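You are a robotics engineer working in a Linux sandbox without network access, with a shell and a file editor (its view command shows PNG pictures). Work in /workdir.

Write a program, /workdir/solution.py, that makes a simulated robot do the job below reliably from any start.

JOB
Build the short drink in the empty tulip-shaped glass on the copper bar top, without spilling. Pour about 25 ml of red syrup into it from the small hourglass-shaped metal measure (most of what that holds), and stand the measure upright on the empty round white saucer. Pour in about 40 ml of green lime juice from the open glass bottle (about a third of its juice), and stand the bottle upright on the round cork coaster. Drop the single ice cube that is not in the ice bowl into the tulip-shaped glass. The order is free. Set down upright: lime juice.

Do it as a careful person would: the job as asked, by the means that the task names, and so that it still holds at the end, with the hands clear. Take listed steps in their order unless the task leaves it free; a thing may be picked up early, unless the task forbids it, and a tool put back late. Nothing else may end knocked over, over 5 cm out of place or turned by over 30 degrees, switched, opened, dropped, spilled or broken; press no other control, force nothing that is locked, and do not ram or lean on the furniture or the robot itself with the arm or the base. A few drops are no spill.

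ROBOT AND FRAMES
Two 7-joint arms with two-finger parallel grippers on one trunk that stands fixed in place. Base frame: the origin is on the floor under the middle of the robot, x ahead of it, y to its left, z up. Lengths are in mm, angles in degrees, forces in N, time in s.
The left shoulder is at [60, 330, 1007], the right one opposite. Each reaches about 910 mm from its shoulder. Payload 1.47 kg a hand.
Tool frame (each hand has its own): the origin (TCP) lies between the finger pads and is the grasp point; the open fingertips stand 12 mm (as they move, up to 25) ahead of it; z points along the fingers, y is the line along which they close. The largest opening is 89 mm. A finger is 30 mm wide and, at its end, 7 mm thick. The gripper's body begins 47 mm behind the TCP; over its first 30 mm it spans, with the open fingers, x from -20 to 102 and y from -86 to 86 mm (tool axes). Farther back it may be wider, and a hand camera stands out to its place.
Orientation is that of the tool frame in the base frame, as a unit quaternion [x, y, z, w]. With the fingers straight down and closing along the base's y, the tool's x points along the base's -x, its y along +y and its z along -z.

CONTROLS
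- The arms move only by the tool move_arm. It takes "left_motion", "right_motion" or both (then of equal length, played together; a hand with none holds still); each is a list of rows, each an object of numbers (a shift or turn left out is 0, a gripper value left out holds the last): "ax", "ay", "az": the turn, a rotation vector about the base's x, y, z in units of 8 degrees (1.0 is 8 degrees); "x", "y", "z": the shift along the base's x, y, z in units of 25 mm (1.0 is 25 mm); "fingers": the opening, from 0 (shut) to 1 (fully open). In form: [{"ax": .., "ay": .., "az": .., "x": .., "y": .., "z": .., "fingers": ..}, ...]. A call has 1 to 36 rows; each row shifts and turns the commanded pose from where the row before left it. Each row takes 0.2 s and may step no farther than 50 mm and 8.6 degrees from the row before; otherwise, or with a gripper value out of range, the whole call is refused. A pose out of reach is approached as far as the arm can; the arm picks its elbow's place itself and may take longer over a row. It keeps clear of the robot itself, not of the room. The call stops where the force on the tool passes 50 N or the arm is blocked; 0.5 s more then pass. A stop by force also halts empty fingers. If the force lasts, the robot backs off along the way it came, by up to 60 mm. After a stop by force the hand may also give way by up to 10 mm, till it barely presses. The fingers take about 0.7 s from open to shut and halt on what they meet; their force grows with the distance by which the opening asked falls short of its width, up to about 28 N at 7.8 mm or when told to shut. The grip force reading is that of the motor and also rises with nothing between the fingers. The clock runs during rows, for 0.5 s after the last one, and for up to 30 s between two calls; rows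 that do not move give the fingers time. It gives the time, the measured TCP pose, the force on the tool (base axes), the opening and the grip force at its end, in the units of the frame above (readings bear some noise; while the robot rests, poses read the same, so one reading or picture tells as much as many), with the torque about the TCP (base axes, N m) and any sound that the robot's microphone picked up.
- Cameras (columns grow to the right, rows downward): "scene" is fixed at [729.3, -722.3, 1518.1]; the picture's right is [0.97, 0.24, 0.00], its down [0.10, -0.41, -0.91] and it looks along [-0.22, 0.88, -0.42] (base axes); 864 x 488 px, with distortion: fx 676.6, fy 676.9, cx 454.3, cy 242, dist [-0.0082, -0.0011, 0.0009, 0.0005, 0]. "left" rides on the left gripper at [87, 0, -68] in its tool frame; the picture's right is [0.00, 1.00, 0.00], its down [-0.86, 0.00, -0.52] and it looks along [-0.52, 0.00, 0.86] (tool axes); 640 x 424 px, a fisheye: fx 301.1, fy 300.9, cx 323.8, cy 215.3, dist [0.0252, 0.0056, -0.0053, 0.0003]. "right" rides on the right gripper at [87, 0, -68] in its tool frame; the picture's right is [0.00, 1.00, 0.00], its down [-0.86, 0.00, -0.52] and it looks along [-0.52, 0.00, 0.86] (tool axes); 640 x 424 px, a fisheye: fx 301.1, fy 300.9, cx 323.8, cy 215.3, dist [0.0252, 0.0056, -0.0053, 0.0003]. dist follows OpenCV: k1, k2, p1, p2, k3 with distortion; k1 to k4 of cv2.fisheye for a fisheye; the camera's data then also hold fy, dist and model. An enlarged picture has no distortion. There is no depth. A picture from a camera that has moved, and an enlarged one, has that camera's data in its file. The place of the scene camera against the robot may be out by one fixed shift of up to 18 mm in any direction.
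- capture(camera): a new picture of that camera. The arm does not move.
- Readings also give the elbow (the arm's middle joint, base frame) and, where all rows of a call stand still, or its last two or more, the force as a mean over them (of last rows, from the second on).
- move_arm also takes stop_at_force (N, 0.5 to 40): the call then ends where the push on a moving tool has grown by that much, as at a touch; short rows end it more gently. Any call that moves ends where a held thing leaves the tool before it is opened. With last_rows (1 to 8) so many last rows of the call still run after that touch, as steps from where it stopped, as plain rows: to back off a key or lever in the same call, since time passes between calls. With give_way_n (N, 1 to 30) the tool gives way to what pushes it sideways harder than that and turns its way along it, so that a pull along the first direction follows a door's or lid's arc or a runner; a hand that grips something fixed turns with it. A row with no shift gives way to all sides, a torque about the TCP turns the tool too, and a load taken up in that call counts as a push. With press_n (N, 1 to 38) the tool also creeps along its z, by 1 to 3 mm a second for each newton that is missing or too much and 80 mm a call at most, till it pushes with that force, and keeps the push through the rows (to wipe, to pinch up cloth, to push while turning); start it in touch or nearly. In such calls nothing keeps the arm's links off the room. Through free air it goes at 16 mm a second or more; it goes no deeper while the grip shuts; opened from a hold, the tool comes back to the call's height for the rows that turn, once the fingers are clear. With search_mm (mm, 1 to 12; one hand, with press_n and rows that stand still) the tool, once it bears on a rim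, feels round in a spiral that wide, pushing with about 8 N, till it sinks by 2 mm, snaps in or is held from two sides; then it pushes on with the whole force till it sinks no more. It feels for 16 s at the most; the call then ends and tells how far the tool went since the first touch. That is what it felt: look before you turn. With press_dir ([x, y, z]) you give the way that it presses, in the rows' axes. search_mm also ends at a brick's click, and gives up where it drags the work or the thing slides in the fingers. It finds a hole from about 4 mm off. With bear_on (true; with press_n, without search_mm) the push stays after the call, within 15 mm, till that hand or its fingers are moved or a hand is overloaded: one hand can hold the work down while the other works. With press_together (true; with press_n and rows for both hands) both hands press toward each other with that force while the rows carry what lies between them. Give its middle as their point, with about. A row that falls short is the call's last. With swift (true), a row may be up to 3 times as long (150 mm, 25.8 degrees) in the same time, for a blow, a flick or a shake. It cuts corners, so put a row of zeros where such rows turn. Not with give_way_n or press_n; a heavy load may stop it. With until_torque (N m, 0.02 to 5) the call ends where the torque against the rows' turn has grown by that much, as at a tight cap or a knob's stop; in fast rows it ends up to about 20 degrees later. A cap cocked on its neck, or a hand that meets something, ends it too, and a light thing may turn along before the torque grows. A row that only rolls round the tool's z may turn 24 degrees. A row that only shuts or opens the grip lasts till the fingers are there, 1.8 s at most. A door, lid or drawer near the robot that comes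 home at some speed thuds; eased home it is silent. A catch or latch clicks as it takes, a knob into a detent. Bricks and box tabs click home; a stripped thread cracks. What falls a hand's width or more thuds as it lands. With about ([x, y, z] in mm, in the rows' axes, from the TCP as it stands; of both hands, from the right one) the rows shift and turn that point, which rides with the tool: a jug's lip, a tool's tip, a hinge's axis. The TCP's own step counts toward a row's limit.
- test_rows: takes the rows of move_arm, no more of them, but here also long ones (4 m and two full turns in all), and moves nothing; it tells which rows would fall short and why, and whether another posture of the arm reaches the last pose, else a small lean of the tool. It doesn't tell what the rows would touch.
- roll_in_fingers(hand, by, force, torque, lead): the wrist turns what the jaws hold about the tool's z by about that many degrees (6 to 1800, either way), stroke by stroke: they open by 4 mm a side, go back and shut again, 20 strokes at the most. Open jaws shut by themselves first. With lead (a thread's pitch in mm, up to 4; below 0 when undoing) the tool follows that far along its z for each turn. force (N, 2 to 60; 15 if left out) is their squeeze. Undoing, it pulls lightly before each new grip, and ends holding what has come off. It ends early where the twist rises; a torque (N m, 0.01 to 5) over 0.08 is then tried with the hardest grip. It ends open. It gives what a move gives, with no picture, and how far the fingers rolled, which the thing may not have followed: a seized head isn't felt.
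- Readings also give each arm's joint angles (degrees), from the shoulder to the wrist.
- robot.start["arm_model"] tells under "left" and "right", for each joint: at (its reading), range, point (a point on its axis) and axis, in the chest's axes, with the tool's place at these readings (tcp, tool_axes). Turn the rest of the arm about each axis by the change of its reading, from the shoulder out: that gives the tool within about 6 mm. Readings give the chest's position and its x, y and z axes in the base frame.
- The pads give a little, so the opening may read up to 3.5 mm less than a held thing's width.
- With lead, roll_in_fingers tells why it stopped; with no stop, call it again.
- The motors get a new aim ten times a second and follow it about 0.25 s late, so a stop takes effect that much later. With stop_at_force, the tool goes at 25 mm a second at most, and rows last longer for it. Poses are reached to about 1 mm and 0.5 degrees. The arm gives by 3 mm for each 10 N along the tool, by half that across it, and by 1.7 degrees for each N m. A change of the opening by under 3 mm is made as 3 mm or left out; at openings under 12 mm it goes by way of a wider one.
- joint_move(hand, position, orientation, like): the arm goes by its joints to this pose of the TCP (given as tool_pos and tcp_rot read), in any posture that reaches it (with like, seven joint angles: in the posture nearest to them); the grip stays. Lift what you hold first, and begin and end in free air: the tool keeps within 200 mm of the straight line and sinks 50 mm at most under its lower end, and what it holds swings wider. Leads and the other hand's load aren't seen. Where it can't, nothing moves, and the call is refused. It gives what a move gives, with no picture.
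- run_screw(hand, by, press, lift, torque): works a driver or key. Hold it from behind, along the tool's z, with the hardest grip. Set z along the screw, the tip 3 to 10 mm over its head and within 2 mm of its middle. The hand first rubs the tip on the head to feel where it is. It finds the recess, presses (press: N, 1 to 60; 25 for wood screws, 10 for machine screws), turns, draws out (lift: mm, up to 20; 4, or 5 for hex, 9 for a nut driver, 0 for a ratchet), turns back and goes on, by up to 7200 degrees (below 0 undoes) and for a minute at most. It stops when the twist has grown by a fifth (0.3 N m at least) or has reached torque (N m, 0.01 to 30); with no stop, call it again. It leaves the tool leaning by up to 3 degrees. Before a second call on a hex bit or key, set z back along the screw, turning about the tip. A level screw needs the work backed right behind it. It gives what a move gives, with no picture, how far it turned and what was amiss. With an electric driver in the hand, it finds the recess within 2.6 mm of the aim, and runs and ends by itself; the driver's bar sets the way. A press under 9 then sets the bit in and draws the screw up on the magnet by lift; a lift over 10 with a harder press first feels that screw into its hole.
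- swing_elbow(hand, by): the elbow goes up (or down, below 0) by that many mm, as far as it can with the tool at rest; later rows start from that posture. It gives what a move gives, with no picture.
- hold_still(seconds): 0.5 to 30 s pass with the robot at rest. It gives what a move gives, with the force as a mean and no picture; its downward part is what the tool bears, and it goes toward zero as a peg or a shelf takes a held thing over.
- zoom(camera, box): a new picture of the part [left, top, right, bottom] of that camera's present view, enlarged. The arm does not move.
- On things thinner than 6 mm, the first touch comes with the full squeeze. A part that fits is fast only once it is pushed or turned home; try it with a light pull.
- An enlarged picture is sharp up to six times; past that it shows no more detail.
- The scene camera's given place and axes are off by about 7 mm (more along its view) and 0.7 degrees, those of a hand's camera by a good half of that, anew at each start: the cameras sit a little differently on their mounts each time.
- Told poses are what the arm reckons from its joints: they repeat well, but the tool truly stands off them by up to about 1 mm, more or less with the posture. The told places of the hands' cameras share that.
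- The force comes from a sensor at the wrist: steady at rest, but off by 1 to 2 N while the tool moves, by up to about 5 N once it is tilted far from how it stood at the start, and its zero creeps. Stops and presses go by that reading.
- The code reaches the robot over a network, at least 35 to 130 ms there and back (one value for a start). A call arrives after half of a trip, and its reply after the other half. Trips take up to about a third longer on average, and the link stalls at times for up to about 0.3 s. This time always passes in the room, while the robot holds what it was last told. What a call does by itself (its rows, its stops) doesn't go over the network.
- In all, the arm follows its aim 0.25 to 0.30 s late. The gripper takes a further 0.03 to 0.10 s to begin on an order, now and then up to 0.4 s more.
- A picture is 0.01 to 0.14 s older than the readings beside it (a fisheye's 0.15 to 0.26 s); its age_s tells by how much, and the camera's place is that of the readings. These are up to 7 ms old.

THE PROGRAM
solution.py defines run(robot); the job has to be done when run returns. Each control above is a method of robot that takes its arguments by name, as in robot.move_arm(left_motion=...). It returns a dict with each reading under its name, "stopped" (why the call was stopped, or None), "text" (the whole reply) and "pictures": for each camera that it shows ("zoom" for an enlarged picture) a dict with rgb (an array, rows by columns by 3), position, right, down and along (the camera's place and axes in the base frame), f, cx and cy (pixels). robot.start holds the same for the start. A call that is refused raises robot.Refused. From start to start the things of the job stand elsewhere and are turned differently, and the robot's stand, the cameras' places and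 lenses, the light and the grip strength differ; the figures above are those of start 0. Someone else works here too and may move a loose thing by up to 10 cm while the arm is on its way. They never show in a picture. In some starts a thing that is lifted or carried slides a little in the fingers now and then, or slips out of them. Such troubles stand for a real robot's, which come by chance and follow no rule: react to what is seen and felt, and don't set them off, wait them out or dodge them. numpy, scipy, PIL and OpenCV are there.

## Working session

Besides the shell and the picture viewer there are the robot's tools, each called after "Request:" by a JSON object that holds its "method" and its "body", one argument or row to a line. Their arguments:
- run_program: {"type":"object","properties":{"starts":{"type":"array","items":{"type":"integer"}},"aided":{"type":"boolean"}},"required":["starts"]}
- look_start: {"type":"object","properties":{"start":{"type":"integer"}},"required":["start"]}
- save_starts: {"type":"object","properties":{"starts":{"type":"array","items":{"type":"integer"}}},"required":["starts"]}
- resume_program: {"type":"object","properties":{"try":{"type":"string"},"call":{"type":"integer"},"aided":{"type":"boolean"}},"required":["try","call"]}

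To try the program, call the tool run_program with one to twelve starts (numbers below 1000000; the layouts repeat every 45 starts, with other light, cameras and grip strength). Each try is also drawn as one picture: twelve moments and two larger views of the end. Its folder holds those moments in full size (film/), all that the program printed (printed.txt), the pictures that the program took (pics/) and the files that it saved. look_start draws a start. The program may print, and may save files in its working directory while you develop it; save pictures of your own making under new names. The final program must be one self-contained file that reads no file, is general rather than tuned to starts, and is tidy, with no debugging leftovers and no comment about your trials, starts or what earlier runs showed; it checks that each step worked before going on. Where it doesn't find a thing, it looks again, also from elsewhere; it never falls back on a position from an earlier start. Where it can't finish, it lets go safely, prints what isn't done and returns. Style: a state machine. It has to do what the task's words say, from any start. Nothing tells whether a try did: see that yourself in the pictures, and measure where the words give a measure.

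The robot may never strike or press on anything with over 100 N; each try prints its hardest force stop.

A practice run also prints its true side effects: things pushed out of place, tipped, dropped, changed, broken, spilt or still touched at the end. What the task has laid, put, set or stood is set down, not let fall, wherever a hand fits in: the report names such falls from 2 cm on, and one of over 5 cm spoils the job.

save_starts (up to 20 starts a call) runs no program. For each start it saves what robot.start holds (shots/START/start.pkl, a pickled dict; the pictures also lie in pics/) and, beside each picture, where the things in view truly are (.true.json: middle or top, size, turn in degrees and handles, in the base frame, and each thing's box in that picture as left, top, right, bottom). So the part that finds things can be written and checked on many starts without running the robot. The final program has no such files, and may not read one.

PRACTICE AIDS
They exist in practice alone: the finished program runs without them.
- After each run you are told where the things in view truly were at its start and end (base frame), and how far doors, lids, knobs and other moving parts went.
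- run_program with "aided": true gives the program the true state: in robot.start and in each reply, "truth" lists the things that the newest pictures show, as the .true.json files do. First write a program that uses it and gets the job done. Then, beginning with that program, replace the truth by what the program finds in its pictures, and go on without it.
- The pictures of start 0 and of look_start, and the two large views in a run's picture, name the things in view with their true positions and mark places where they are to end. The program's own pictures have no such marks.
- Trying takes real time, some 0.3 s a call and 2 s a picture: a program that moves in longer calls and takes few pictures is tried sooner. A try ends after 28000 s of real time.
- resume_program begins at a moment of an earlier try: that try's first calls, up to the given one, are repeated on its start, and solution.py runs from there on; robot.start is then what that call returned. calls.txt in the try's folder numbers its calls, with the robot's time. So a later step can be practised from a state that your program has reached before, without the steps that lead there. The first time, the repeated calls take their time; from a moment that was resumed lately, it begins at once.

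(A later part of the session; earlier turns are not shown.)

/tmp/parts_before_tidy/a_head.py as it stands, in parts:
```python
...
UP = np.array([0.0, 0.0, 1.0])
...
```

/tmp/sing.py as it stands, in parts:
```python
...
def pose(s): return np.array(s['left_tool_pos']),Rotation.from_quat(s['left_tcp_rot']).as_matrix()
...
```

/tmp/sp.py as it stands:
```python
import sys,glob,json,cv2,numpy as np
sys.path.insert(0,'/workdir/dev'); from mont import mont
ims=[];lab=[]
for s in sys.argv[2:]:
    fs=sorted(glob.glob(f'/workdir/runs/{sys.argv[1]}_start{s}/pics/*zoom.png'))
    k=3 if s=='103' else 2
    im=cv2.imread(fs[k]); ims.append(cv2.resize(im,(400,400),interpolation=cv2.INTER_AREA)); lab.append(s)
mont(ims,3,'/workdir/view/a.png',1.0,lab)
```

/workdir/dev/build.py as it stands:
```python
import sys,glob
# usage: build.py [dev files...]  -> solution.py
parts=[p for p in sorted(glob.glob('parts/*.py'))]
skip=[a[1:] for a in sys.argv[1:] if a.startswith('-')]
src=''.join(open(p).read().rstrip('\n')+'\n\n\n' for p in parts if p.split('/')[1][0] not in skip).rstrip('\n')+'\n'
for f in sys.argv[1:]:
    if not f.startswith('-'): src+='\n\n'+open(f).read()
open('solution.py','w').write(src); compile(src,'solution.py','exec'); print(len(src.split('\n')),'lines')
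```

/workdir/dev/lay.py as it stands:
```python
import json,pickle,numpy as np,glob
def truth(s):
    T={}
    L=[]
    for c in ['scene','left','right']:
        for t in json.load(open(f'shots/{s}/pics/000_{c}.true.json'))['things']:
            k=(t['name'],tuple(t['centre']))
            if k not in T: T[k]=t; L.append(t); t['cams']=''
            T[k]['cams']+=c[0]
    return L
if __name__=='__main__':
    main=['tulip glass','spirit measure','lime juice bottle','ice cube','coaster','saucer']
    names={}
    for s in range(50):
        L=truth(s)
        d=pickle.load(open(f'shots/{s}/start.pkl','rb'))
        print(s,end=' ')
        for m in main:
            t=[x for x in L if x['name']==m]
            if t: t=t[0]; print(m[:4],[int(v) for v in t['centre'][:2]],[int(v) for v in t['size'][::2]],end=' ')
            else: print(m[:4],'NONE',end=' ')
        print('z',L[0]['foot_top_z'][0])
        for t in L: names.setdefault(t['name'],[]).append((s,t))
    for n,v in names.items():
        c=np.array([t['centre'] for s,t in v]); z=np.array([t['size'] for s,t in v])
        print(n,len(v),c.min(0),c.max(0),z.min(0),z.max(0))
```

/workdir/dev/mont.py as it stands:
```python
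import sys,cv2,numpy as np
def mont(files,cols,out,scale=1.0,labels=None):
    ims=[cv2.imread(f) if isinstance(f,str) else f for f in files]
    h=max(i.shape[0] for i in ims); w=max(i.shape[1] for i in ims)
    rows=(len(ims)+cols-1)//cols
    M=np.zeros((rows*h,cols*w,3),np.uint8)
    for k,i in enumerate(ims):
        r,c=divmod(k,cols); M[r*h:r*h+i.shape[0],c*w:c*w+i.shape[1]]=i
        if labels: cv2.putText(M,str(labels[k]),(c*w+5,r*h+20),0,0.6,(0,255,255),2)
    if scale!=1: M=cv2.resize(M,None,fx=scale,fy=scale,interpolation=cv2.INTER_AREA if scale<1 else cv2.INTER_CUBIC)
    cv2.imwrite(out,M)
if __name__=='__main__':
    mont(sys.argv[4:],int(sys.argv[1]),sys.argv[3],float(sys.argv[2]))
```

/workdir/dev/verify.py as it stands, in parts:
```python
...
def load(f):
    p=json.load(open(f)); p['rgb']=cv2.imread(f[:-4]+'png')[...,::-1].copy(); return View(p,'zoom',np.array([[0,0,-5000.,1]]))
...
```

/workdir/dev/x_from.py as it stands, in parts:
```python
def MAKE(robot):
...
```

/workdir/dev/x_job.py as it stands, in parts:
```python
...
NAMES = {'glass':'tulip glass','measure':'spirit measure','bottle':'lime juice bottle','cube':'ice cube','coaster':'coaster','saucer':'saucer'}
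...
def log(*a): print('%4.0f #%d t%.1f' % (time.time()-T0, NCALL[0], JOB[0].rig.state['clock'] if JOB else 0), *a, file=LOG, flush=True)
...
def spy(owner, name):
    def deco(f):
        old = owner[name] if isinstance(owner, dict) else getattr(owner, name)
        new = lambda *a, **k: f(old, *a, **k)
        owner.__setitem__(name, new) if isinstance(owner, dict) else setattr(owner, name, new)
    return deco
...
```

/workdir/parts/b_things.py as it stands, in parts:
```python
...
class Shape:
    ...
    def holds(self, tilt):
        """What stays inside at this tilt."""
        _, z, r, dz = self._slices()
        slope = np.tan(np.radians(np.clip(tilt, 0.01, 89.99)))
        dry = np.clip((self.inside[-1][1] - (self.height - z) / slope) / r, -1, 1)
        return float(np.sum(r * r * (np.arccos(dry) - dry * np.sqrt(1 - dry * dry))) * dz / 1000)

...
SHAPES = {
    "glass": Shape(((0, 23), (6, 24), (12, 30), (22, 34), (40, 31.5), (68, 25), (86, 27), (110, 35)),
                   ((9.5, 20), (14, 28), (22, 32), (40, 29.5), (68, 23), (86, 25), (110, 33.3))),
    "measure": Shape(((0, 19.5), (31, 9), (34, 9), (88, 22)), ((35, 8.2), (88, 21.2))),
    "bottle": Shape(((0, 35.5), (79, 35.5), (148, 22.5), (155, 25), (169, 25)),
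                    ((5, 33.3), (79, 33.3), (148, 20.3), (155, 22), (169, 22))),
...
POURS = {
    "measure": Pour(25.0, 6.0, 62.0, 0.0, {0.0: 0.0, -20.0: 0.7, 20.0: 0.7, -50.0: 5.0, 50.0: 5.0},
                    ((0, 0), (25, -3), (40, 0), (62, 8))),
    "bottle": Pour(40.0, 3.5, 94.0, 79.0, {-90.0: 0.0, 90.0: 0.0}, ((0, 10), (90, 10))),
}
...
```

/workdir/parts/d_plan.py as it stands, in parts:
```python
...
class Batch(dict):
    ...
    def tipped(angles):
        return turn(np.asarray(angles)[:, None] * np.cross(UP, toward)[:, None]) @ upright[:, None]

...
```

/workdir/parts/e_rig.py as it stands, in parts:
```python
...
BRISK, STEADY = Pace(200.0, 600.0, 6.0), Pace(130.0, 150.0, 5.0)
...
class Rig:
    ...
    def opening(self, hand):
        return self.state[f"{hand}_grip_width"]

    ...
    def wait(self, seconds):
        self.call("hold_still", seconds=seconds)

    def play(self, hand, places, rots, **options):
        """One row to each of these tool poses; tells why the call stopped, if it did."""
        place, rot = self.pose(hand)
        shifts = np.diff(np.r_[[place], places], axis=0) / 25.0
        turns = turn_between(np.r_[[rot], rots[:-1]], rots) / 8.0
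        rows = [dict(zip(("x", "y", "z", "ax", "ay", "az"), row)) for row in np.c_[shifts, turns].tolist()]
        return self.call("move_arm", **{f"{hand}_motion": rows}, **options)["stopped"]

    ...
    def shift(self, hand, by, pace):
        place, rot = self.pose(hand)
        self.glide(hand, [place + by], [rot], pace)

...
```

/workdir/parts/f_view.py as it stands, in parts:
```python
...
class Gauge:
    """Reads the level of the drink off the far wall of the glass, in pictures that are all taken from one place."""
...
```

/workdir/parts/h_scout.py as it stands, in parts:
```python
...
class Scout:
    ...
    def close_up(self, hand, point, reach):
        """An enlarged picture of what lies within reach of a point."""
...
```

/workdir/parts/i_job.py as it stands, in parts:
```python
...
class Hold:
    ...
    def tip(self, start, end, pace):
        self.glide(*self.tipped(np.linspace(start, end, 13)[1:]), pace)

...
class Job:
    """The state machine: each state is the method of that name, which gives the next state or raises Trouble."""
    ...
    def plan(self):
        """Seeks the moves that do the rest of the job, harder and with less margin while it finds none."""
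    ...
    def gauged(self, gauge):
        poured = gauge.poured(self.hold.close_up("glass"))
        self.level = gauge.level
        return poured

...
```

```bash
cd /workdir; export OMP_NUM_THREADS=1 OPENBLAS_NUM_THREADS=1; ps aux | grep offreal | head -3; timeout 570 python3 dev/offreal.py $(seq 1 2 37) > /tmp/or1.txt 2>&1; cat /tmp/or0.txt /tmp/or1.txt | sort -n
```

```text
agent    12694  0.0  0.0   4320  2632 ?        S    14:37   0:00 grep offreal
 0 tier 0 mRP>S w27 p29 c7.4 | bRP>S w71 p17 c8.0 | cL>S w26 p86 c4.5 22s
 1 tier 0 mLP>S w27 p23 c4.6 | bLP>S w71 p12 c5.7 | cR>S w26 p49 c3.6 27s
 2 tier 0 mLP>S w27 p24 c8.4 | bLP>S w71 p13 c7.2 | cL>S w26 p48 c3.3 21s
 3 tier 0 bR>[563  10] w71 p18 c1.4 | mLP>S w27 p31 c8.9 | bRP>S w71 p12 c6.6 | cL>S w26 p60 c3.9 55s
 4 tier 0 mLP>S w27 p25 c5.5 | bLP>S w71 p18 c6.1 | cR>S w26 p45 c3.5 20s
 5 tier 0 mRP>S w27 p22 c5.1 | bRP>S w71 p14 c6.8 | cR>S w26 p51 c4.4 18s
 6 tier 0 mLP>S w27 p31 c6.2 | bLP>S w71 p19 c5.8 | cR>S w26 p56 c3.9 20s
 7 tier 0 mRP>S w27 p29 c5.4 | bLP>S w71 p10 c6.6 | cR>S w26 p63 c3.7 27s
 8 tier 0 mLP>S w27 p31 c12.4 | bLP>S w71 p17 c5.9 | cR>S w26 p50 c3.9 23s
 9 tier 0 bL>[557  90] w71 p10 c1.3 | mLP>S w27 p23 c6.7 | bLP>[557   0] w71 p15 c3.9 | cL>S w26 p46 c3.8 | bR>S w50 p15 c5.6 88s
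10 tier 0 mLP>S w27 p31 c5.2 | bLP>S w71 p20 c6.6 | cL>S w26 p51 c3.9 23s
11 tier 0 mLP>S w27 p29 c9.3 | bLP>[571 331] w71 p22 c4.5 | cR>S w26 p47 c3.8 | bL>S w50 p35 c4.5 34s
12 tier 0 mLP>S w27 p23 c5.5 | bLP>S w71 p19 c8.4 | cL>S w26 p54 c3.7 26s
13 tier 0 mLP>S w27 p30 c7.3 | bLP>S w71 p13 c7.3 | cL>S w26 p80 c4.1 25s
14 tier 0 mLP>S w27 p30 c6.9 | bLP>S w71 p20 c7.1 | cL>S w26 p51 c3.7 26s
15 tier 0 mLP>S w27 p31 c5.7 | bRP>S w71 p11 c6.5 | cR>S w26 p48 c3.7 27s
16 tier 0 mLP>S w27 p23 c4.5 | bLP>S w71 p19 c6.4 | cL>S w26 p53 c4.1 28s
17 tier 0 mLP>S w27 p24 c7.3 | bLP>[569 -87] w71 p15 c3.9 | cR>S w26 p50 c6.3 | bR>S w50 p16 c8.0 29s
18 tier 0 mLP>[561 -78] w27 p32 c4.1 | bRP>S w71 p19 c6.5 | cR>S w26 p47 c3.7 | mL>S w27 p31 c2.8 45s
19 tier 0 mLP>S w27 p28 c5.2 | bLP>S w71 p12 c6.1 | cR>S w26 p47 c3.6 24s
20 tier 0 bR>[557 -26] w50 p49 c2.0 | mLP>S w27 p29 c5.6 | bLP>S w71 p15 c6.0 | cR>S w26 p47 c4.1 44s
21 tier 0 mLP>S w27 p30 c5.2 | bLP>S w71 p15 c7.2 | cL>S w26 p61 c3.7 19s
22 tier 0 mLP>S w27 p30 c5.1 | bLP>[555 256] w71 p14 c3.8 | cL>S w26 p53 c3.7 | bL>S w50 p38 c4.6 30s
23 tier 0 mRP>S w27 p30 c5.6 | bRP>S w71 p18 c6.1 | cR>S w26 p47 c3.5 19s
24 tier 0 mLP>S w27 p31 c8.7 | bLP>S w71 p16 c6.8 | cR>S w26 p45 c3.7 24s
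25 tier 0 mLP>S w27 p28 c7.7 | bLP>S w71 p19 c8.0 | cL>S w26 p50 c4.2 23s
26 tier 0 mLP>S w27 p32 c4.6 | bLP>S w71 p13 c8.7 | cL>S w26 p47 c3.9 26s
27 tier 0 mLP>S w27 p32 c6.3 | bLP>S w71 p15 c6.0 | cR>S w26 p48 c3.7 23s
28 tier 0 mLP>S w27 p26 c6.1 | bLP>S w71 p17 c7.6 | cL>S w26 p83 c9.4 23s
29 tier 0 mLP>S w27 p22 c5.9 | bLP>S w71 p13 c6.1 | cL>S w26 p54 c3.7 25s
30 tier 0 mLP>S w27 p26 c7.2 | bRP>S w71 p12 c6.6 | cL>S w26 p59 c3.9 27s
31 tier 0 mRP>S w27 p27 c5.9 | bRP>S w71 p14 c7.6 | cR>S w26 p45 c3.6 19s
32 tier 1 bR>[556 -92] w71 p12 c1.2 | mLP>S w27 p27 c18.6 | bLP>S w71 p17 c5.3 | cR>S w26 p46 c3.8 120s
33 tier 0 mLP>S w27 p26 c10.1 | bRP>S w71 p21 c6.4 | cR>S w26 p48 c3.7 23s
34 tier 0 mRP>S w27 p29 c9.3 | bLP>S w71 p11 c6.1 | cR>S w26 p51 c3.7 26s
35 tier 0 mLP>S w27 p25 c16.2 | bLP>S w71 p14 c5.5 | cR>S w26 p48 c4.1 22s
36 tier 0 mLP>S w27 p31 c5.4 | bLP>S w71 p11 c5.4 | cL>S w26 p45 c4.6 27s
37 tier 0 mLP>S w27 p32 c5.8 | bLP>S w71 p19 c6.4 | cR>S w26 p50 c3.8 22s
38 tier 0 mLP>S w27 p32 c6.0 | bLP>S w71 p17 c6.5 | cR>S w26 p47 c3.7 21s
```

Request:
{"method": "save_starts", "body": {
  "starts": [108]
}}

```text
shots/108: start.pkl, pics/000_scene.true.json, pics/000_right.true.json, pics/000_left.true.json
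```

```bash
cd /workdir; sed -n 1,40p runs/052_start108/log.txt | cut -c1-170 | grep -v find; for d in runs/047_*; do echo $d $(grep -m1 -E " POUR measure" $d/log.txt) $(grep -m1 "watch" $d/log.txt | cut -c18-); done
```

```text
   1 #0 t0.0 SURVEY
 151 #96 t101.8 PLAN
 190 #96 t101.8    plan mLP>[561 -77] w27 p26 c4.2 | bLP>S w71 p18 c7.8 | cL>S w26 p48 c3.5 | mL>S w27 p32 c2.7
 190 #96 t101.8 TAKE
 217 #106 t144.7    confirm measure match 0.55 off [ 0.8 -0.8] err [ 0.2 -1.2]
 230 #109 t152.3 BRING measure left width 27.9
 231 #109 t152.3    carry pour feet [[691.0, 16.0, 965.0], [670.0, 38.0, 1059.0], [554.0, 36.0, 1059.0], [438.0, 34.0, 1059.0], [438.0, 34.0, 1059.0]] yaws [35.4 35.4 36.
 256 #111 t163.8 POUR measure left width 27.9
 271 #115 t170.3    watch right away 669 elev 38 from -83 hidden 0.00
 273 #116 t170.3    confirm glass match 0.40 off [ 0.1 -1.7] err [ 0.6 -2. ]
 302 #122 t178.7    level 0.0 -> 19.6, poured 23.4 ml, was due 25.0
 308 #125 t183.7 DELIVER measure left width 27.9
 309 #125 t183.7    carry stand feet [[439.0, 35.0, 1059.0], [452.0, 34.0, 1188.0], [502.0, -21.0, 1188.0], [552.0, -76.0, 1188.0], [561.0, -78.0, 965.0]] yaws [37.1 37.1
 329 #128 t200.3 STAND measure left width 25.8
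 334 #129 t204.4    lowered [0.4 0.  2.9]
 341 #133 t209.4    confirm measure match 0.53 off [-0.4 -0.7] err [ 0.9 -0.6]
 354 #139 t220.7 TAKE
 359 #141 t225.3    step left to [ 42.9 -20.3 -43.8 103.2   1.   16.8   0.3] got [ 10.7 -14.1 -17.4 101.8  29.9  19.7 -19.7] off 57
 362 #142 t228.0    step left to [ 40.4 -17.3 -23.7 114.9  38.9 -15.7 -25.7] got [-26.  -17.   31.4 102.9 105.7   3.1 -77.4] off 94
 373 #150 t236.7    confirm bottle match 0.37 off [-1.4 -1. ] err [-0.4 -0.7]
 381 #153 t243.6 BRING bottle left width 70.4
 383 #153 t243.6    carry pour feet [[462.0, 170.0, 964.0], [462.0, 170.0, 1089.0], [462.0, 126.0, 1089.0], [463.0, 82.0, 1089.0], [463.0, 82.0, 1089.0]] yaws [  4.1   4.
 396 #156 t251.8 POUR bottle left width 70.4
 407 #160 t258.4    watch right away 660 elev 37 from -94 hidden 0.00
 408 #161 t258.4    confirm glass match 0.43 off [ 0.7 -2.3] err [ 1.3 -2.6]
 410 #162 t258.4    sunk 0.3 true 0.5
 445 #168 t271.4    level 20.0 -> 20.0, poured 0.0 ml, was due 40.0
 472 #172 t278.8    level 20.0 -> 21.0, poured 3.1 ml, was due 40.0
 512 #176 t286.6    level 21.0 -> 26.7, poured 21.0 ml, was due 36.9
 553 #180 t294.4    level 26.7 -> 30.3, poured 32.0 ml, was due 19.0
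 597 #184 t302.4    level 30.3 -> 33.3, poured 40.8 ml, was due 8.0
 623 #189 t312.6 DELIVER bottle left width 70.4
 623 #189 t312.6    carry stand feet [[462.0, 83.0, 1089.0], [462.0, 83.0, 1135.0], [618.0, 31.0, 1135.0], [773.0, -21.0, 1135.0], [841.0, -3.0, 982.0]] yaws [-12.  -12. 
 647 #192 t323.4 STAND bottle left width 69.7
runs/047_start50 543 #106 t179.0 POUR measure right width 28.0 watch left away 820 elev 29 from 86 hidden 0.00
runs/047_start53 560 #107 t176.1 POUR measure left width 27.6 watch right away 677 elev 35 from -108 hidden 0.00
runs/047_start66 538 #105 t164.8 POUR measure left width 28.1 watch right away 812 elev 28 from -93 hidden 0.00
runs/047_start74 528 #109 t161.6 POUR measure left width 28.4 watch right away 691 elev 38 from -109 hidden 0.00
runs/047_start82 529 #105 t164.2 POUR measure left width 28.8 watch right away 684 elev 36 from -114 hidden 0.12
runs/047_start83 587 #112 t178.5 POUR measure left width 27.5 watch right away 674 elev 34 from -95 hidden 0.00
runs/047_start88 527 #108 t176.3 POUR measure left width 42.5 watch right away 620 elev 41 from -99 hidden 0.19
runs/047_start89 679 #128 t213.0 POUR measure left width 43.2 watch right away 627 elev 37 from -96 hidden 0.00
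```

```bash
cd /workdir; cat > dev/x_syr.py <<'EOF'
import json
V = json.load(open('/workdir/dev/variant.json')); FROM = tuple(V['from'])
class Over(Exception): pass
def pour_syrup(self, glass):
    hold, rig = self.hold, self.rig
    if 'lip' in V: POURS['measure'] = replace(POURS['measure'], lip_path=V['lip'])
    gauge = Gauge(hold.close_up("glass"), glass, 0.0); n = [0]
    def shot(z=130.0, r=60.0):
        v = self.scout.close_up(hold.watcher, self.room.things['glass'] + z*UP, r); cv2.imwrite('s%d.png' % n[0], v.rgb[..., ::-1]); n[0] += 1
    for step in V['steps']:
        if step[0] == 'play': log(rig.play(hold.hand, *hold.tipped(np.array(step[1], float)), swift=True))
        if step[0] == 'wait': rig.wait(step[1])
        if step[0] == 'shot': shot()
        if step[0] == 'back': hold.tip(step[1], 0.0, BRISK)
    rig.wait(1.5); shot(); print('ml %.1f' % self.gauged(gauge)); shot(20.0, 110.0)
    rig.shift(hold.hand, 80*UP, STEADY); rig.wait(0.5); shot(20.0, 110.0)
    raise Over
Job.pour_syrup = pour_syrup
def run(robot):
    job = MAKE(robot); JOB.append(job)
    with suppress(Over): job.run()
EOF
cat > /tmp/ss.py <<'EOF'
import sys,glob,cv2
sys.path.insert(0,'/workdir/dev'); from mont import mont
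ims=[];lab=[]
for r in sys.argv[2:]:
    for f in sorted(glob.glob(f'/workdir/runs/{r}_*/s?.png'))[-int(sys.argv[1]):]: ims.append(cv2.resize(cv2.imread(f),(420,420),interpolation=cv2.INTER_AREA)); lab.append(r+f[-6:-4])
mont(ims,3,'/workdir/view/a.png',1.0,lab)
EOF
echo '{"from":["052_start108",111],"steps":[["play",[7,23,40,54]],["shot"],["wait",0.5],["shot"],["wait",0.7],["shot"],["back",54]]}' > dev/variant.json
python3 dev/build.py dev/x_job.py dev/x_from.py dev/x_syr.py; python3 -c "
exec(open('/workdir/dev/env.py').read()); s=SHAPES['measure']; print([(t,round(s.holds(t),1)) for t in range(0,91,5)])"
```

```text
2121 lines
[(0, 38.3), (5, 35.8), (10, 33.4), (15, 31.0), (20, 28.7), (25, 26.5), (30, 24.2), (35, 21.8), (40, 19.4), (45, 16.8), (50, 14.1), (55, 11.2), (60, 8.1), (65, 4.8), (70, 2.0), (75, 0.2), (80, 0.0), (85, 0.0), (90, 0.0)]
```

Request:
{"method": "resume_program", "body": {
  "try": "052_start108",
  "call": 111,
  "aided": true
}}

```text
start 108: the program ran to its end; ended at 188 s after 22 calls; force stops 0; side effects: jigger is still touched; picture: runs/056_start108/film.png
truly, at the start (base frame, mm): spirit measure middle [691.0, 17.0, 984.0], turned -40.0 degrees; tulip glass middle [455.0, 48.0, 995.0], turned -134.0 degrees; saucer middle [886.0, 225.0, 950.0], turned 49.0 degrees; lime juice bottle middle [462.0, 170.0, 1025.0], turned -50.0 degrees; coaster middle [840.0, -3.0, 943.0], turned -178.0 degrees; ice cube middle [401.0, -138.0, 952.0], turned -30.0 degrees; mint sprig middle [438.0, 340.0, 1106.0], turned 64.0 degrees; long mocktail middle [438.0, 340.0, 1018.0], turned 90.0 degrees; bottle cap middle [406.0, 466.0, 1106.0], turned 100.0 degrees; nozzle cap middle [489.0, 436.0, 1113.0], turned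 90.0 degrees; nozzle cap middle [525.0, -338.0, 1113.0], turned 90.0 degrees; juice cup middle [472.0, -232.0, 975.0], turned 90.0 degrees; glass bottle middle [406.0, 466.0, 1025.0], turned 100.0 degrees; tea syrup bottle middle [489.0, 436.0, 1021.0], turned 90.0 degrees; hibiscus syrup bottle middle [525.0, -338.0, 1021.0], turned 90.0 degrees; cocktail strainer middle [418.0, -321.0, 947.0], turned 90.0 degrees
truly, at the end (base frame, mm): spirit measure middle [437.0, 34.0, 1180.0], turned -41.0 degrees; tulip glass middle [455.0, 48.0, 995.0], turned -134.0 degrees; saucer middle [886.0, 225.0, 950.0], turned 49.0 degrees; lime juice bottle middle [462.0, 170.0, 1025.0], turned -50.0 degrees; coaster middle [840.0, -3.0, 943.0], turned -178.0 degrees; ice cube middle [401.0, -138.0, 952.0], turned -30.0 degrees; mint sprig middle [438.0, 340.0, 1106.0], turned 64.0 degrees; shaker top middle [450.0, -585.0, 1004.0], turned 90.0 degrees; juice cup middle [472.0, -232.0, 975.0], turned 90.0 degrees; nozzle cap middle [525.0, -338.0, 1113.0], turned 90.0 degrees; tin lid middle [666.0, -206.0, 1085.0], turned 118.0 degrees; shaker tin middle [515.0, -470.0, 1027.0], turned 90.0 degrees; long mocktail middle [438.0, 340.0, 1018.0], turned 90.0 degrees; cocktail strainer middle [418.0, -321.0, 947.0], turned 90.0 degrees; tea tin middle [666.0, -206.0, 1015.0], turned 118.0 degrees; tea carafe middle [460.0, -710.0, 1065.0], turned 90.0 degrees
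ml 26.5
```

```bash
cd /workdir; python3 /tmp/ss.py 6 056
```

```text
(no output)
```

View /workdir/view/a.png

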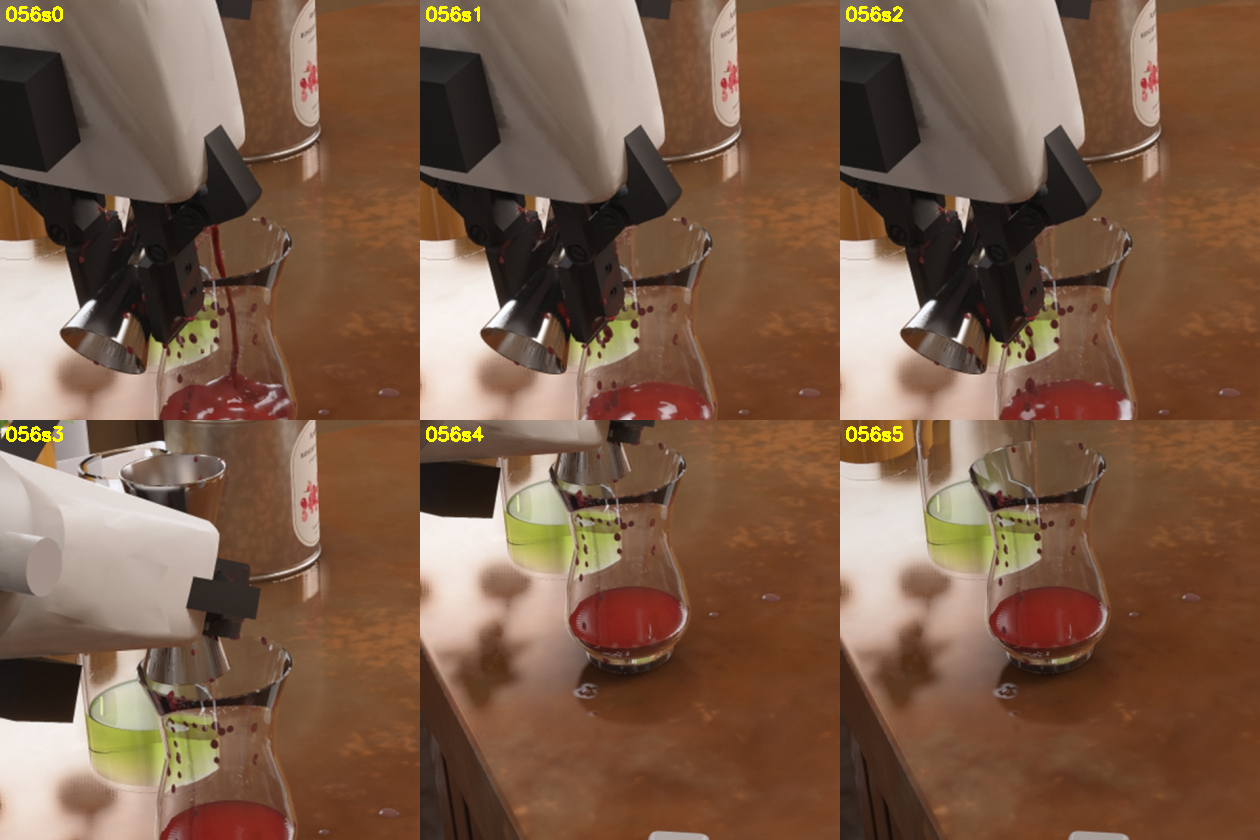

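```bash
cd /workdir; echo '{"from":["052_start108",111],"steps":[["play",[7,23,42,58,60,60,58,42,22,7,0]]]}' > dev/variant.json
```

```text
(no output)
```

Request:
{"method": "resume_program", "body": {
  "try": "052_start108",
  "call": 111,
  "aided": true
}}

```text
start 108: the program ran to its end; ended at 184 s after 16 calls; force stops 0; side effects: jigger is still touched; picture: runs/057_start108/film.png
truly, at the start (base frame, mm): spirit measure middle [691.0, 17.0, 984.0], turned -40.0 degrees; tulip glass middle [455.0, 48.0, 995.0], turned -134.0 degrees; saucer middle [886.0, 225.0, 950.0], turned 49.0 degrees; lime juice bottle middle [462.0, 170.0, 1025.0], turned -50.0 degrees; coaster middle [840.0, -3.0, 943.0], turned -178.0 degrees; ice cube middle [401.0, -138.0, 952.0], turned -30.0 degrees; mint sprig middle [438.0, 340.0, 1106.0], turned 64.0 degrees; long mocktail middle [438.0, 340.0, 1018.0], turned 90.0 degrees; bottle cap middle [406.0, 466.0, 1106.0], turned 100.0 degrees; nozzle cap middle [489.0, 436.0, 1113.0], turned 90.0 degrees; nozzle cap middle [525.0, -338.0, 1113.0], turned 90.0 degrees; juice cup middle [472.0, -232.0, 975.0], turned 90.0 degrees; glass bottle middle [406.0, 466.0, 1025.0], turned 100.0 degrees; tea syrup bottle middle [489.0, 436.0, 1021.0], turned 90.0 degrees; hibiscus syrup bottle middle [525.0, -338.0, 1021.0], turned 90.0 degrees; cocktail strainer middle [418.0, -321.0, 947.0], turned 90.0 degrees
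truly, at the end (base frame, mm): spirit measure middle [438.0, 34.0, 1182.0], turned -40.0 degrees; tulip glass middle [455.0, 48.0, 995.0], turned -134.0 degrees; saucer middle [886.0, 225.0, 950.0], turned 49.0 degrees; lime juice bottle middle [462.0, 170.0, 1025.0], turned -50.0 degrees; coaster middle [840.0, -3.0, 943.0], turned -178.0 degrees; ice cube middle [401.0, -138.0, 952.0], turned -30.0 degrees; mint sprig middle [438.0, 340.0, 1106.0], turned 64.0 degrees; shaker top middle [450.0, -585.0, 1004.0], turned 90.0 degrees; juice cup middle [472.0, -232.0, 975.0], turned 90.0 degrees; nozzle cap middle [525.0, -338.0, 1113.0], turned 90.0 degrees; tin lid middle [666.0, -206.0, 1085.0], turned 118.0 degrees; shaker tin middle [515.0, -470.0, 1027.0], turned 90.0 degrees; long mocktail middle [438.0, 340.0, 1018.0], turned 90.0 degrees; cocktail strainer middle [418.0, -321.0, 947.0], turned 90.0 degrees; tea tin middle [666.0, -206.0, 1015.0], turned 118.0 degrees; hibiscus syrup bottle middle [525.0, -338.0, 1021.0], turned 90.0 degrees
ml 27.4
```

```bash
cd /workdir; echo '{"from":["052_start108",111],"steps":[["play",[4,13,24,35,45,52,55]],["wait",1.5],["back",55]]}' > dev/variant.json
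```

```text
(no output)
```

Request:
{"method": "resume_program", "body": {
  "try": "052_start108",
  "call": 111,
  "aided": true
}}

```text
start 108: the program ran to its end; ended at 188 s after 18 calls; force stops 0; side effects: jigger is still touched; picture: runs/058_start108/film.png
truly, at the start (base frame, mm): spirit measure middle [691.0, 17.0, 984.0], turned -40.0 degrees; tulip glass middle [455.0, 48.0, 995.0], turned -134.0 degrees; saucer middle [886.0, 225.0, 950.0], turned 49.0 degrees; lime juice bottle middle [462.0, 170.0, 1025.0], turned -50.0 degrees; coaster middle [840.0, -3.0, 943.0], turned -178.0 degrees; ice cube middle [401.0, -138.0, 952.0], turned -30.0 degrees; mint sprig middle [438.0, 340.0, 1106.0], turned 64.0 degrees; long mocktail middle [438.0, 340.0, 1018.0], turned 90.0 degrees; bottle cap middle [406.0, 466.0, 1106.0], turned 100.0 degrees; nozzle cap middle [489.0, 436.0, 1113.0], turned 90.0 degrees; nozzle cap middle [525.0, -338.0, 1113.0], turned 90.0 degrees; juice cup middle [472.0, -232.0, 975.0], turned 90.0 degrees; glass bottle middle [406.0, 466.0, 1025.0], turned 100.0 degrees; tea syrup bottle middle [489.0, 436.0, 1021.0], turned 90.0 degrees; hibiscus syrup bottle middle [525.0, -338.0, 1021.0], turned 90.0 degrees; cocktail strainer middle [418.0, -321.0, 947.0], turned 90.0 degrees
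truly, at the end (base frame, mm): spirit measure middle [438.0, 35.0, 1180.0], turned -41.0 degrees; tulip glass middle [455.0, 48.0, 995.0], turned -134.0 degrees; saucer middle [886.0, 225.0, 950.0], turned 49.0 degrees; lime juice bottle middle [462.0, 170.0, 1025.0], turned -50.0 degrees; coaster middle [840.0, -3.0, 943.0], turned -178.0 degrees; ice cube middle [401.0, -138.0, 952.0], turned -30.0 degrees; mint sprig middle [438.0, 340.0, 1106.0], turned 64.0 degrees; shaker top middle [450.0, -585.0, 1004.0], turned 90.0 degrees; juice cup middle [472.0, -232.0, 975.0], turned 90.0 degrees; nozzle cap middle [525.0, -338.0, 1113.0], turned 90.0 degrees; tin lid middle [666.0, -206.0, 1085.0], turned 118.0 degrees; shaker tin middle [515.0, -470.0, 1027.0], turned 90.0 degrees; long mocktail middle [438.0, 340.0, 1018.0], turned 90.0 degrees; cocktail strainer middle [418.0, -321.0, 947.0], turned 90.0 degrees; tea tin middle [666.0, -206.0, 1015.0], turned 118.0 degrees; hibiscus syrup bottle middle [525.0, -338.0, 1021.0], turned 90.0 degrees
ml 26.8
```

```bash
cd /workdir; echo '{"from":["052_start108",111],"lip":[[0,-4],[25,-8],[40,-10],[62,-10]],"steps":[["play",[7,23,40,54]],["wait",1.5],["back",54]]}' > dev/variant.json
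```

```text
(no output)
```

Request:
{"method": "resume_program", "body": {
  "try": "052_start108",
  "call": 111,
  "aided": true
}}

```text
start 108: the program ran to its end; ended at 188 s after 18 calls; force stops 0; side effects: jigger is still touched; picture: runs/059_start108/film.png
truly, at the start (base frame, mm): spirit measure middle [691.0, 17.0, 984.0], turned -40.0 degrees; tulip glass middle [455.0, 48.0, 995.0], turned -134.0 degrees; saucer middle [886.0, 225.0, 950.0], turned 49.0 degrees; lime juice bottle middle [462.0, 170.0, 1025.0], turned -50.0 degrees; coaster middle [840.0, -3.0, 943.0], turned -178.0 degrees; ice cube middle [401.0, -138.0, 952.0], turned -30.0 degrees; mint sprig middle [438.0, 340.0, 1106.0], turned 64.0 degrees; long mocktail middle [438.0, 340.0, 1018.0], turned 90.0 degrees; bottle cap middle [406.0, 466.0, 1106.0], turned 100.0 degrees; nozzle cap middle [489.0, 436.0, 1113.0], turned 90.0 degrees; nozzle cap middle [525.0, -338.0, 1113.0], turned 90.0 degrees; juice cup middle [472.0, -232.0, 975.0], turned 90.0 degrees; glass bottle middle [406.0, 466.0, 1025.0], turned 100.0 degrees; tea syrup bottle middle [489.0, 436.0, 1021.0], turned 90.0 degrees; hibiscus syrup bottle middle [525.0, -338.0, 1021.0], turned 90.0 degrees; cocktail strainer middle [418.0, -321.0, 947.0], turned 90.0 degrees
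truly, at the end (base frame, mm): spirit measure middle [441.0, 37.0, 1182.0], turned -39.0 degrees; tulip glass middle [455.0, 48.0, 995.0], turned -134.0 degrees; saucer middle [886.0, 225.0, 950.0], turned 49.0 degrees; lime juice bottle middle [462.0, 170.0, 1025.0], turned -50.0 degrees; coaster middle [840.0, -3.0, 943.0], turned -178.0 degrees; ice cube middle [401.0, -138.0, 952.0], turned -30.0 degrees; mint sprig middle [438.0, 340.0, 1106.0], turned 64.0 degrees; shaker top middle [450.0, -585.0, 1004.0], turned 90.0 degrees; juice cup middle [472.0, -232.0, 975.0], turned 90.0 degrees; tin lid middle [666.0, -206.0, 1085.0], turned 118.0 degrees; nozzle cap middle [525.0, -338.0, 1113.0], turned 90.0 degrees; long mocktail middle [438.0, 340.0, 1018.0], turned 90.0 degrees; shaker tin middle [515.0, -470.0, 1027.0], turned 90.0 degrees; cocktail strainer middle [418.0, -321.0, 947.0], turned 90.0 degrees; tea tin middle [666.0, -206.0, 1015.0], turned 118.0 degrees; hibiscus syrup bottle middle [525.0, -338.0, 1021.0], turned 90.0 degrees
ml 24.6
```

```bash
cd /workdir; python3 /tmp/ss.py 3 057 058 059
```

```text
(no output)
```

View /workdir/view/a.png

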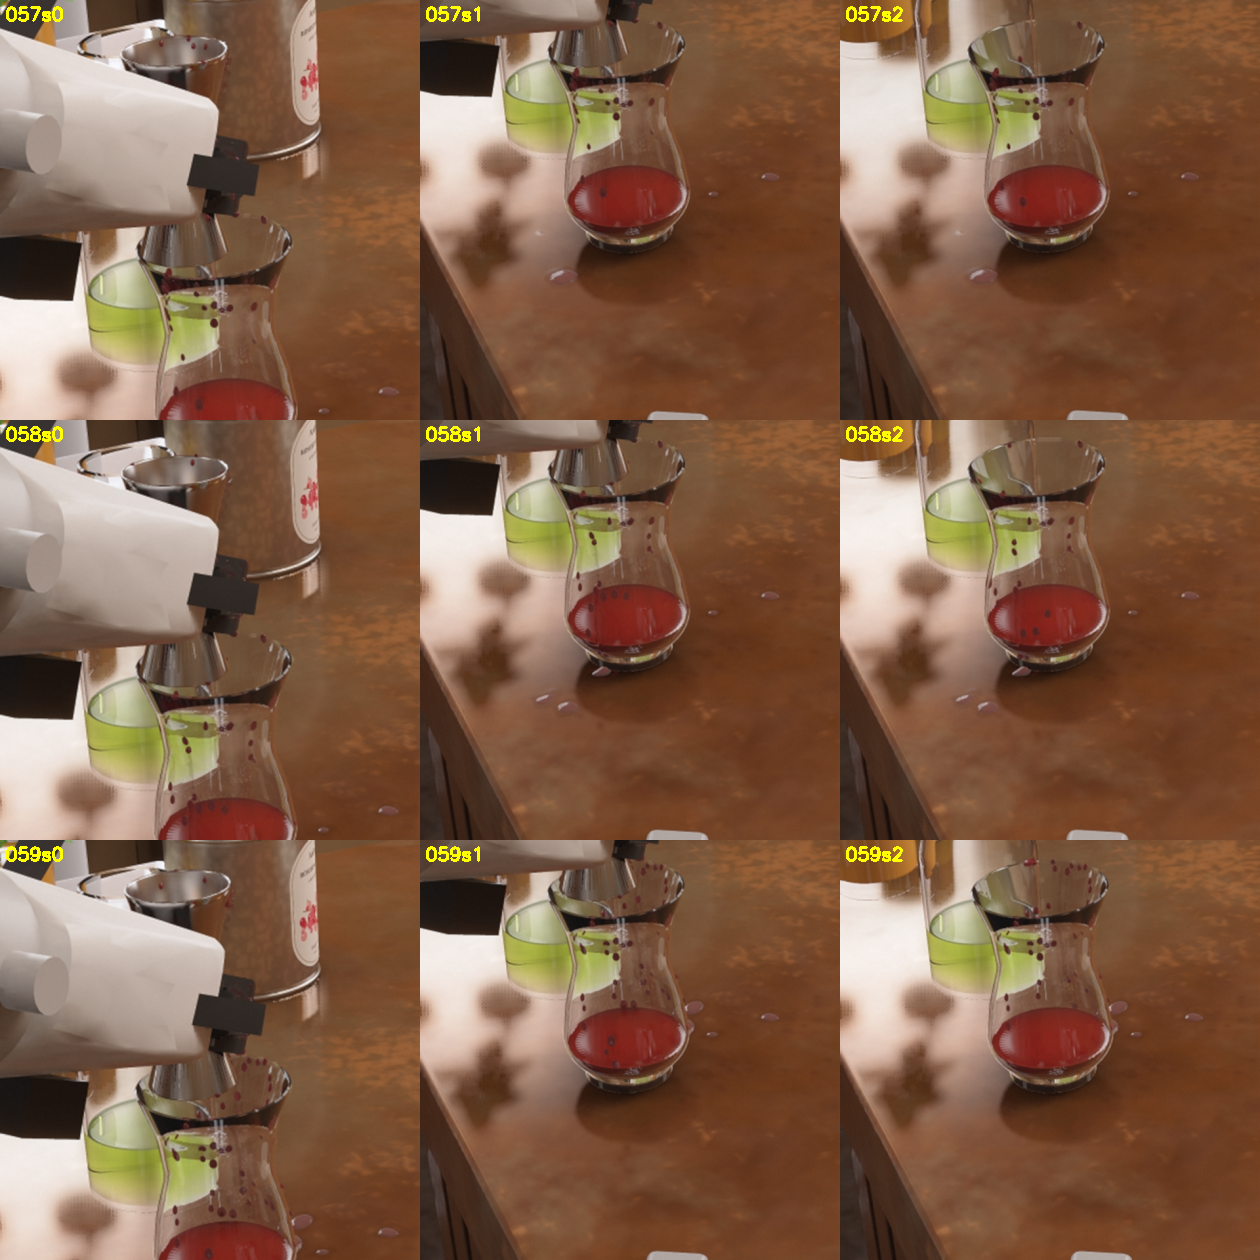

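```bash
cd /workdir; sed -i 's/k=3 if s==.103. else 2/k=2 if s=="103" else 1/' /tmp/sp.py; python3 /tmp/sp.py 051 100 102 103 104 105 106 107 108 109
```

```text
(no output)
```

View /workdir/view/a.png

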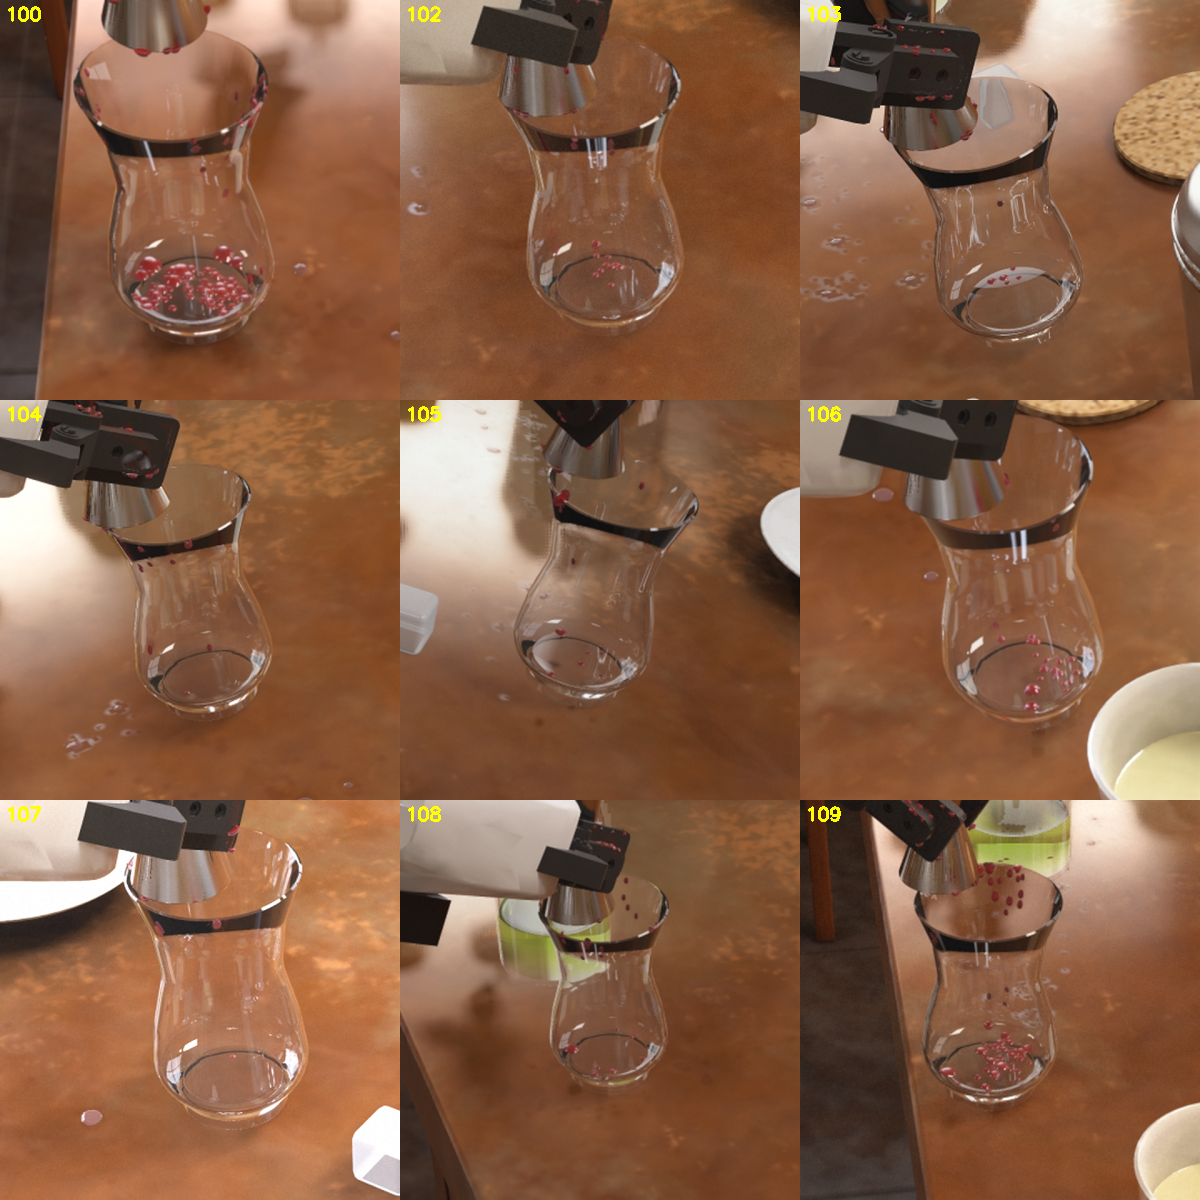

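```bash
cd /workdir; cat > dev/x_drip.py <<'EOF'
import json
V = json.load(open('/workdir/dev/variant.json')); FROM = tuple(V['from'])
class Over(Exception): pass
N = [0]
def shot(tag):
    job = JOB[0]; h = job.hold; p, R = job.rig.pose(h.hand)
    mid = h.origin + 60*UP if h.width is None else p + R@h.plan['foot'][0] + 60*UP
    v = job.scout.close_up(h.hand, mid, 50.0); im = v.rgb[..., ::-1].copy(); cv2.putText(im, tag, (10, 90), 0, 1.2, (255, 255, 255), 2); cv2.imwrite('s%d.png' % N[0], im); N[0] += 1
    t = TRUTH[NAMES['measure']]; print(tag, 'clock', job.rig.state['clock'], 'tilt', t['tilt'], 'w', job.rig.opening(h.hand), {k: v for k, v in t.items() if k not in ('name','centre','size','box','tilt','yaw','foot_top_z')})
@spy(Rig, 'fingers')
def _(old, self, hand, *o):
    if len(o) > 3: shot('around')
    old(self, hand, *o)
    if len(o) > 3: shot('closed')
@spy(Hold, 'glide')
def _(old, self, *a):
    old(self, *a); shot('glide')
@spy(Job, 'pour')
def _(old, self):
    self.rig.wait(8.0); shot('waited'); raise Over
def run(robot):
    job = MAKE(robot); JOB.append(job)
    with suppress(Over): job.run()
EOF
echo '{"from":["052_start108",96]}' > dev/variant.json; python3 dev/build.py dev/x_job.py dev/x_from.py dev/x_drip.py
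```

```text
2123 lines
```

Request:
{"method": "resume_program", "body": {
  "try": "052_start108",
  "call": 96,
  "aided": true
}}

```text
start 108: the program ran to its end; ended at 148 s after 26 calls; force stops 0; side effects: jigger is still touched; picture: runs/060_start108/film.png
truly, at the start (base frame, mm): spirit measure middle [691.0, 17.0, 984.0], turned -40.0 degrees; tulip glass middle [455.0, 48.0, 995.0], turned -134.0 degrees; saucer middle [886.0, 225.0, 950.0], turned 49.0 degrees; lime juice bottle middle [462.0, 170.0, 1025.0], turned -50.0 degrees; coaster middle [840.0, -3.0, 943.0], turned -178.0 degrees; ice cube middle [401.0, -138.0, 952.0], turned -30.0 degrees; mint sprig middle [438.0, 340.0, 1106.0], turned 64.0 degrees; long mocktail middle [438.0, 340.0, 1018.0], turned 90.0 degrees; bottle cap middle [406.0, 466.0, 1106.0], turned 100.0 degrees; nozzle cap middle [489.0, 436.0, 1113.0], turned 90.0 degrees; nozzle cap middle [525.0, -338.0, 1113.0], turned 90.0 degrees; juice cup middle [472.0, -232.0, 975.0], turned 90.0 degrees; glass bottle middle [406.0, 466.0, 1025.0], turned 100.0 degrees; tea syrup bottle middle [489.0, 436.0, 1021.0], turned 90.0 degrees; hibiscus syrup bottle middle [525.0, -338.0, 1021.0], turned 90.0 degrees; cocktail strainer middle [418.0, -321.0, 947.0], turned 90.0 degrees
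truly, at the end (base frame, mm): spirit measure middle [439.0, 35.0, 1103.0], turned -40.0 degrees; tulip glass middle [455.0, 48.0, 995.0], turned -134.0 degrees; saucer middle [886.0, 225.0, 950.0], turned 49.0 degrees; lime juice bottle middle [462.0, 170.0, 1025.0], turned -50.0 degrees; coaster middle [840.0, -3.0, 943.0], turned -178.0 degrees; ice cube middle [401.0, -138.0, 952.0], turned -30.0 degrees; juice cup middle [472.0, -232.0, 975.0], turned 90.0 degrees; mint sprig middle [438.0, 340.0, 1106.0], turned 64.0 degrees; long mocktail middle [438.0, 340.0, 1018.0], turned 90.0 degrees; tin lid middle [666.0, -206.0, 1085.0], turned 118.0 degrees; tea tin middle [666.0, -206.0, 1015.0], turned 118.0 degrees; tea carafe middle [460.0, -710.0, 1065.0], turned 90.0 degrees; shaker top middle [450.0, -585.0, 1004.0], turned 90.0 degrees; nozzle cap middle [525.0, -338.0, 1113.0], turned 90.0 degrees; hibiscus syrup bottle middle [525.0, -338.0, 1021.0], turned 90.0 degrees; steel straw middle [415.0, -860.0, 1044.0], turned -144.0 degrees
around clock 120.5 tilt 0 w 52.7 {}
closed clock 123.0 tilt 0 w 28.6 {}
glide clock 125.5 tilt 1 w 28.6 {}
glide clock 131.1 tilt 0 w 28.6 {}
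glide clock 137.2 tilt 0 w 28.6 {}
glide clock 139.2 tilt 0 w 28.6 {}
waited clock 147.9 tilt 0 w 28.6 {}
```

```bash
cd /workdir; python3 /tmp/ss.py 9 060
```

```text
(no output)
```

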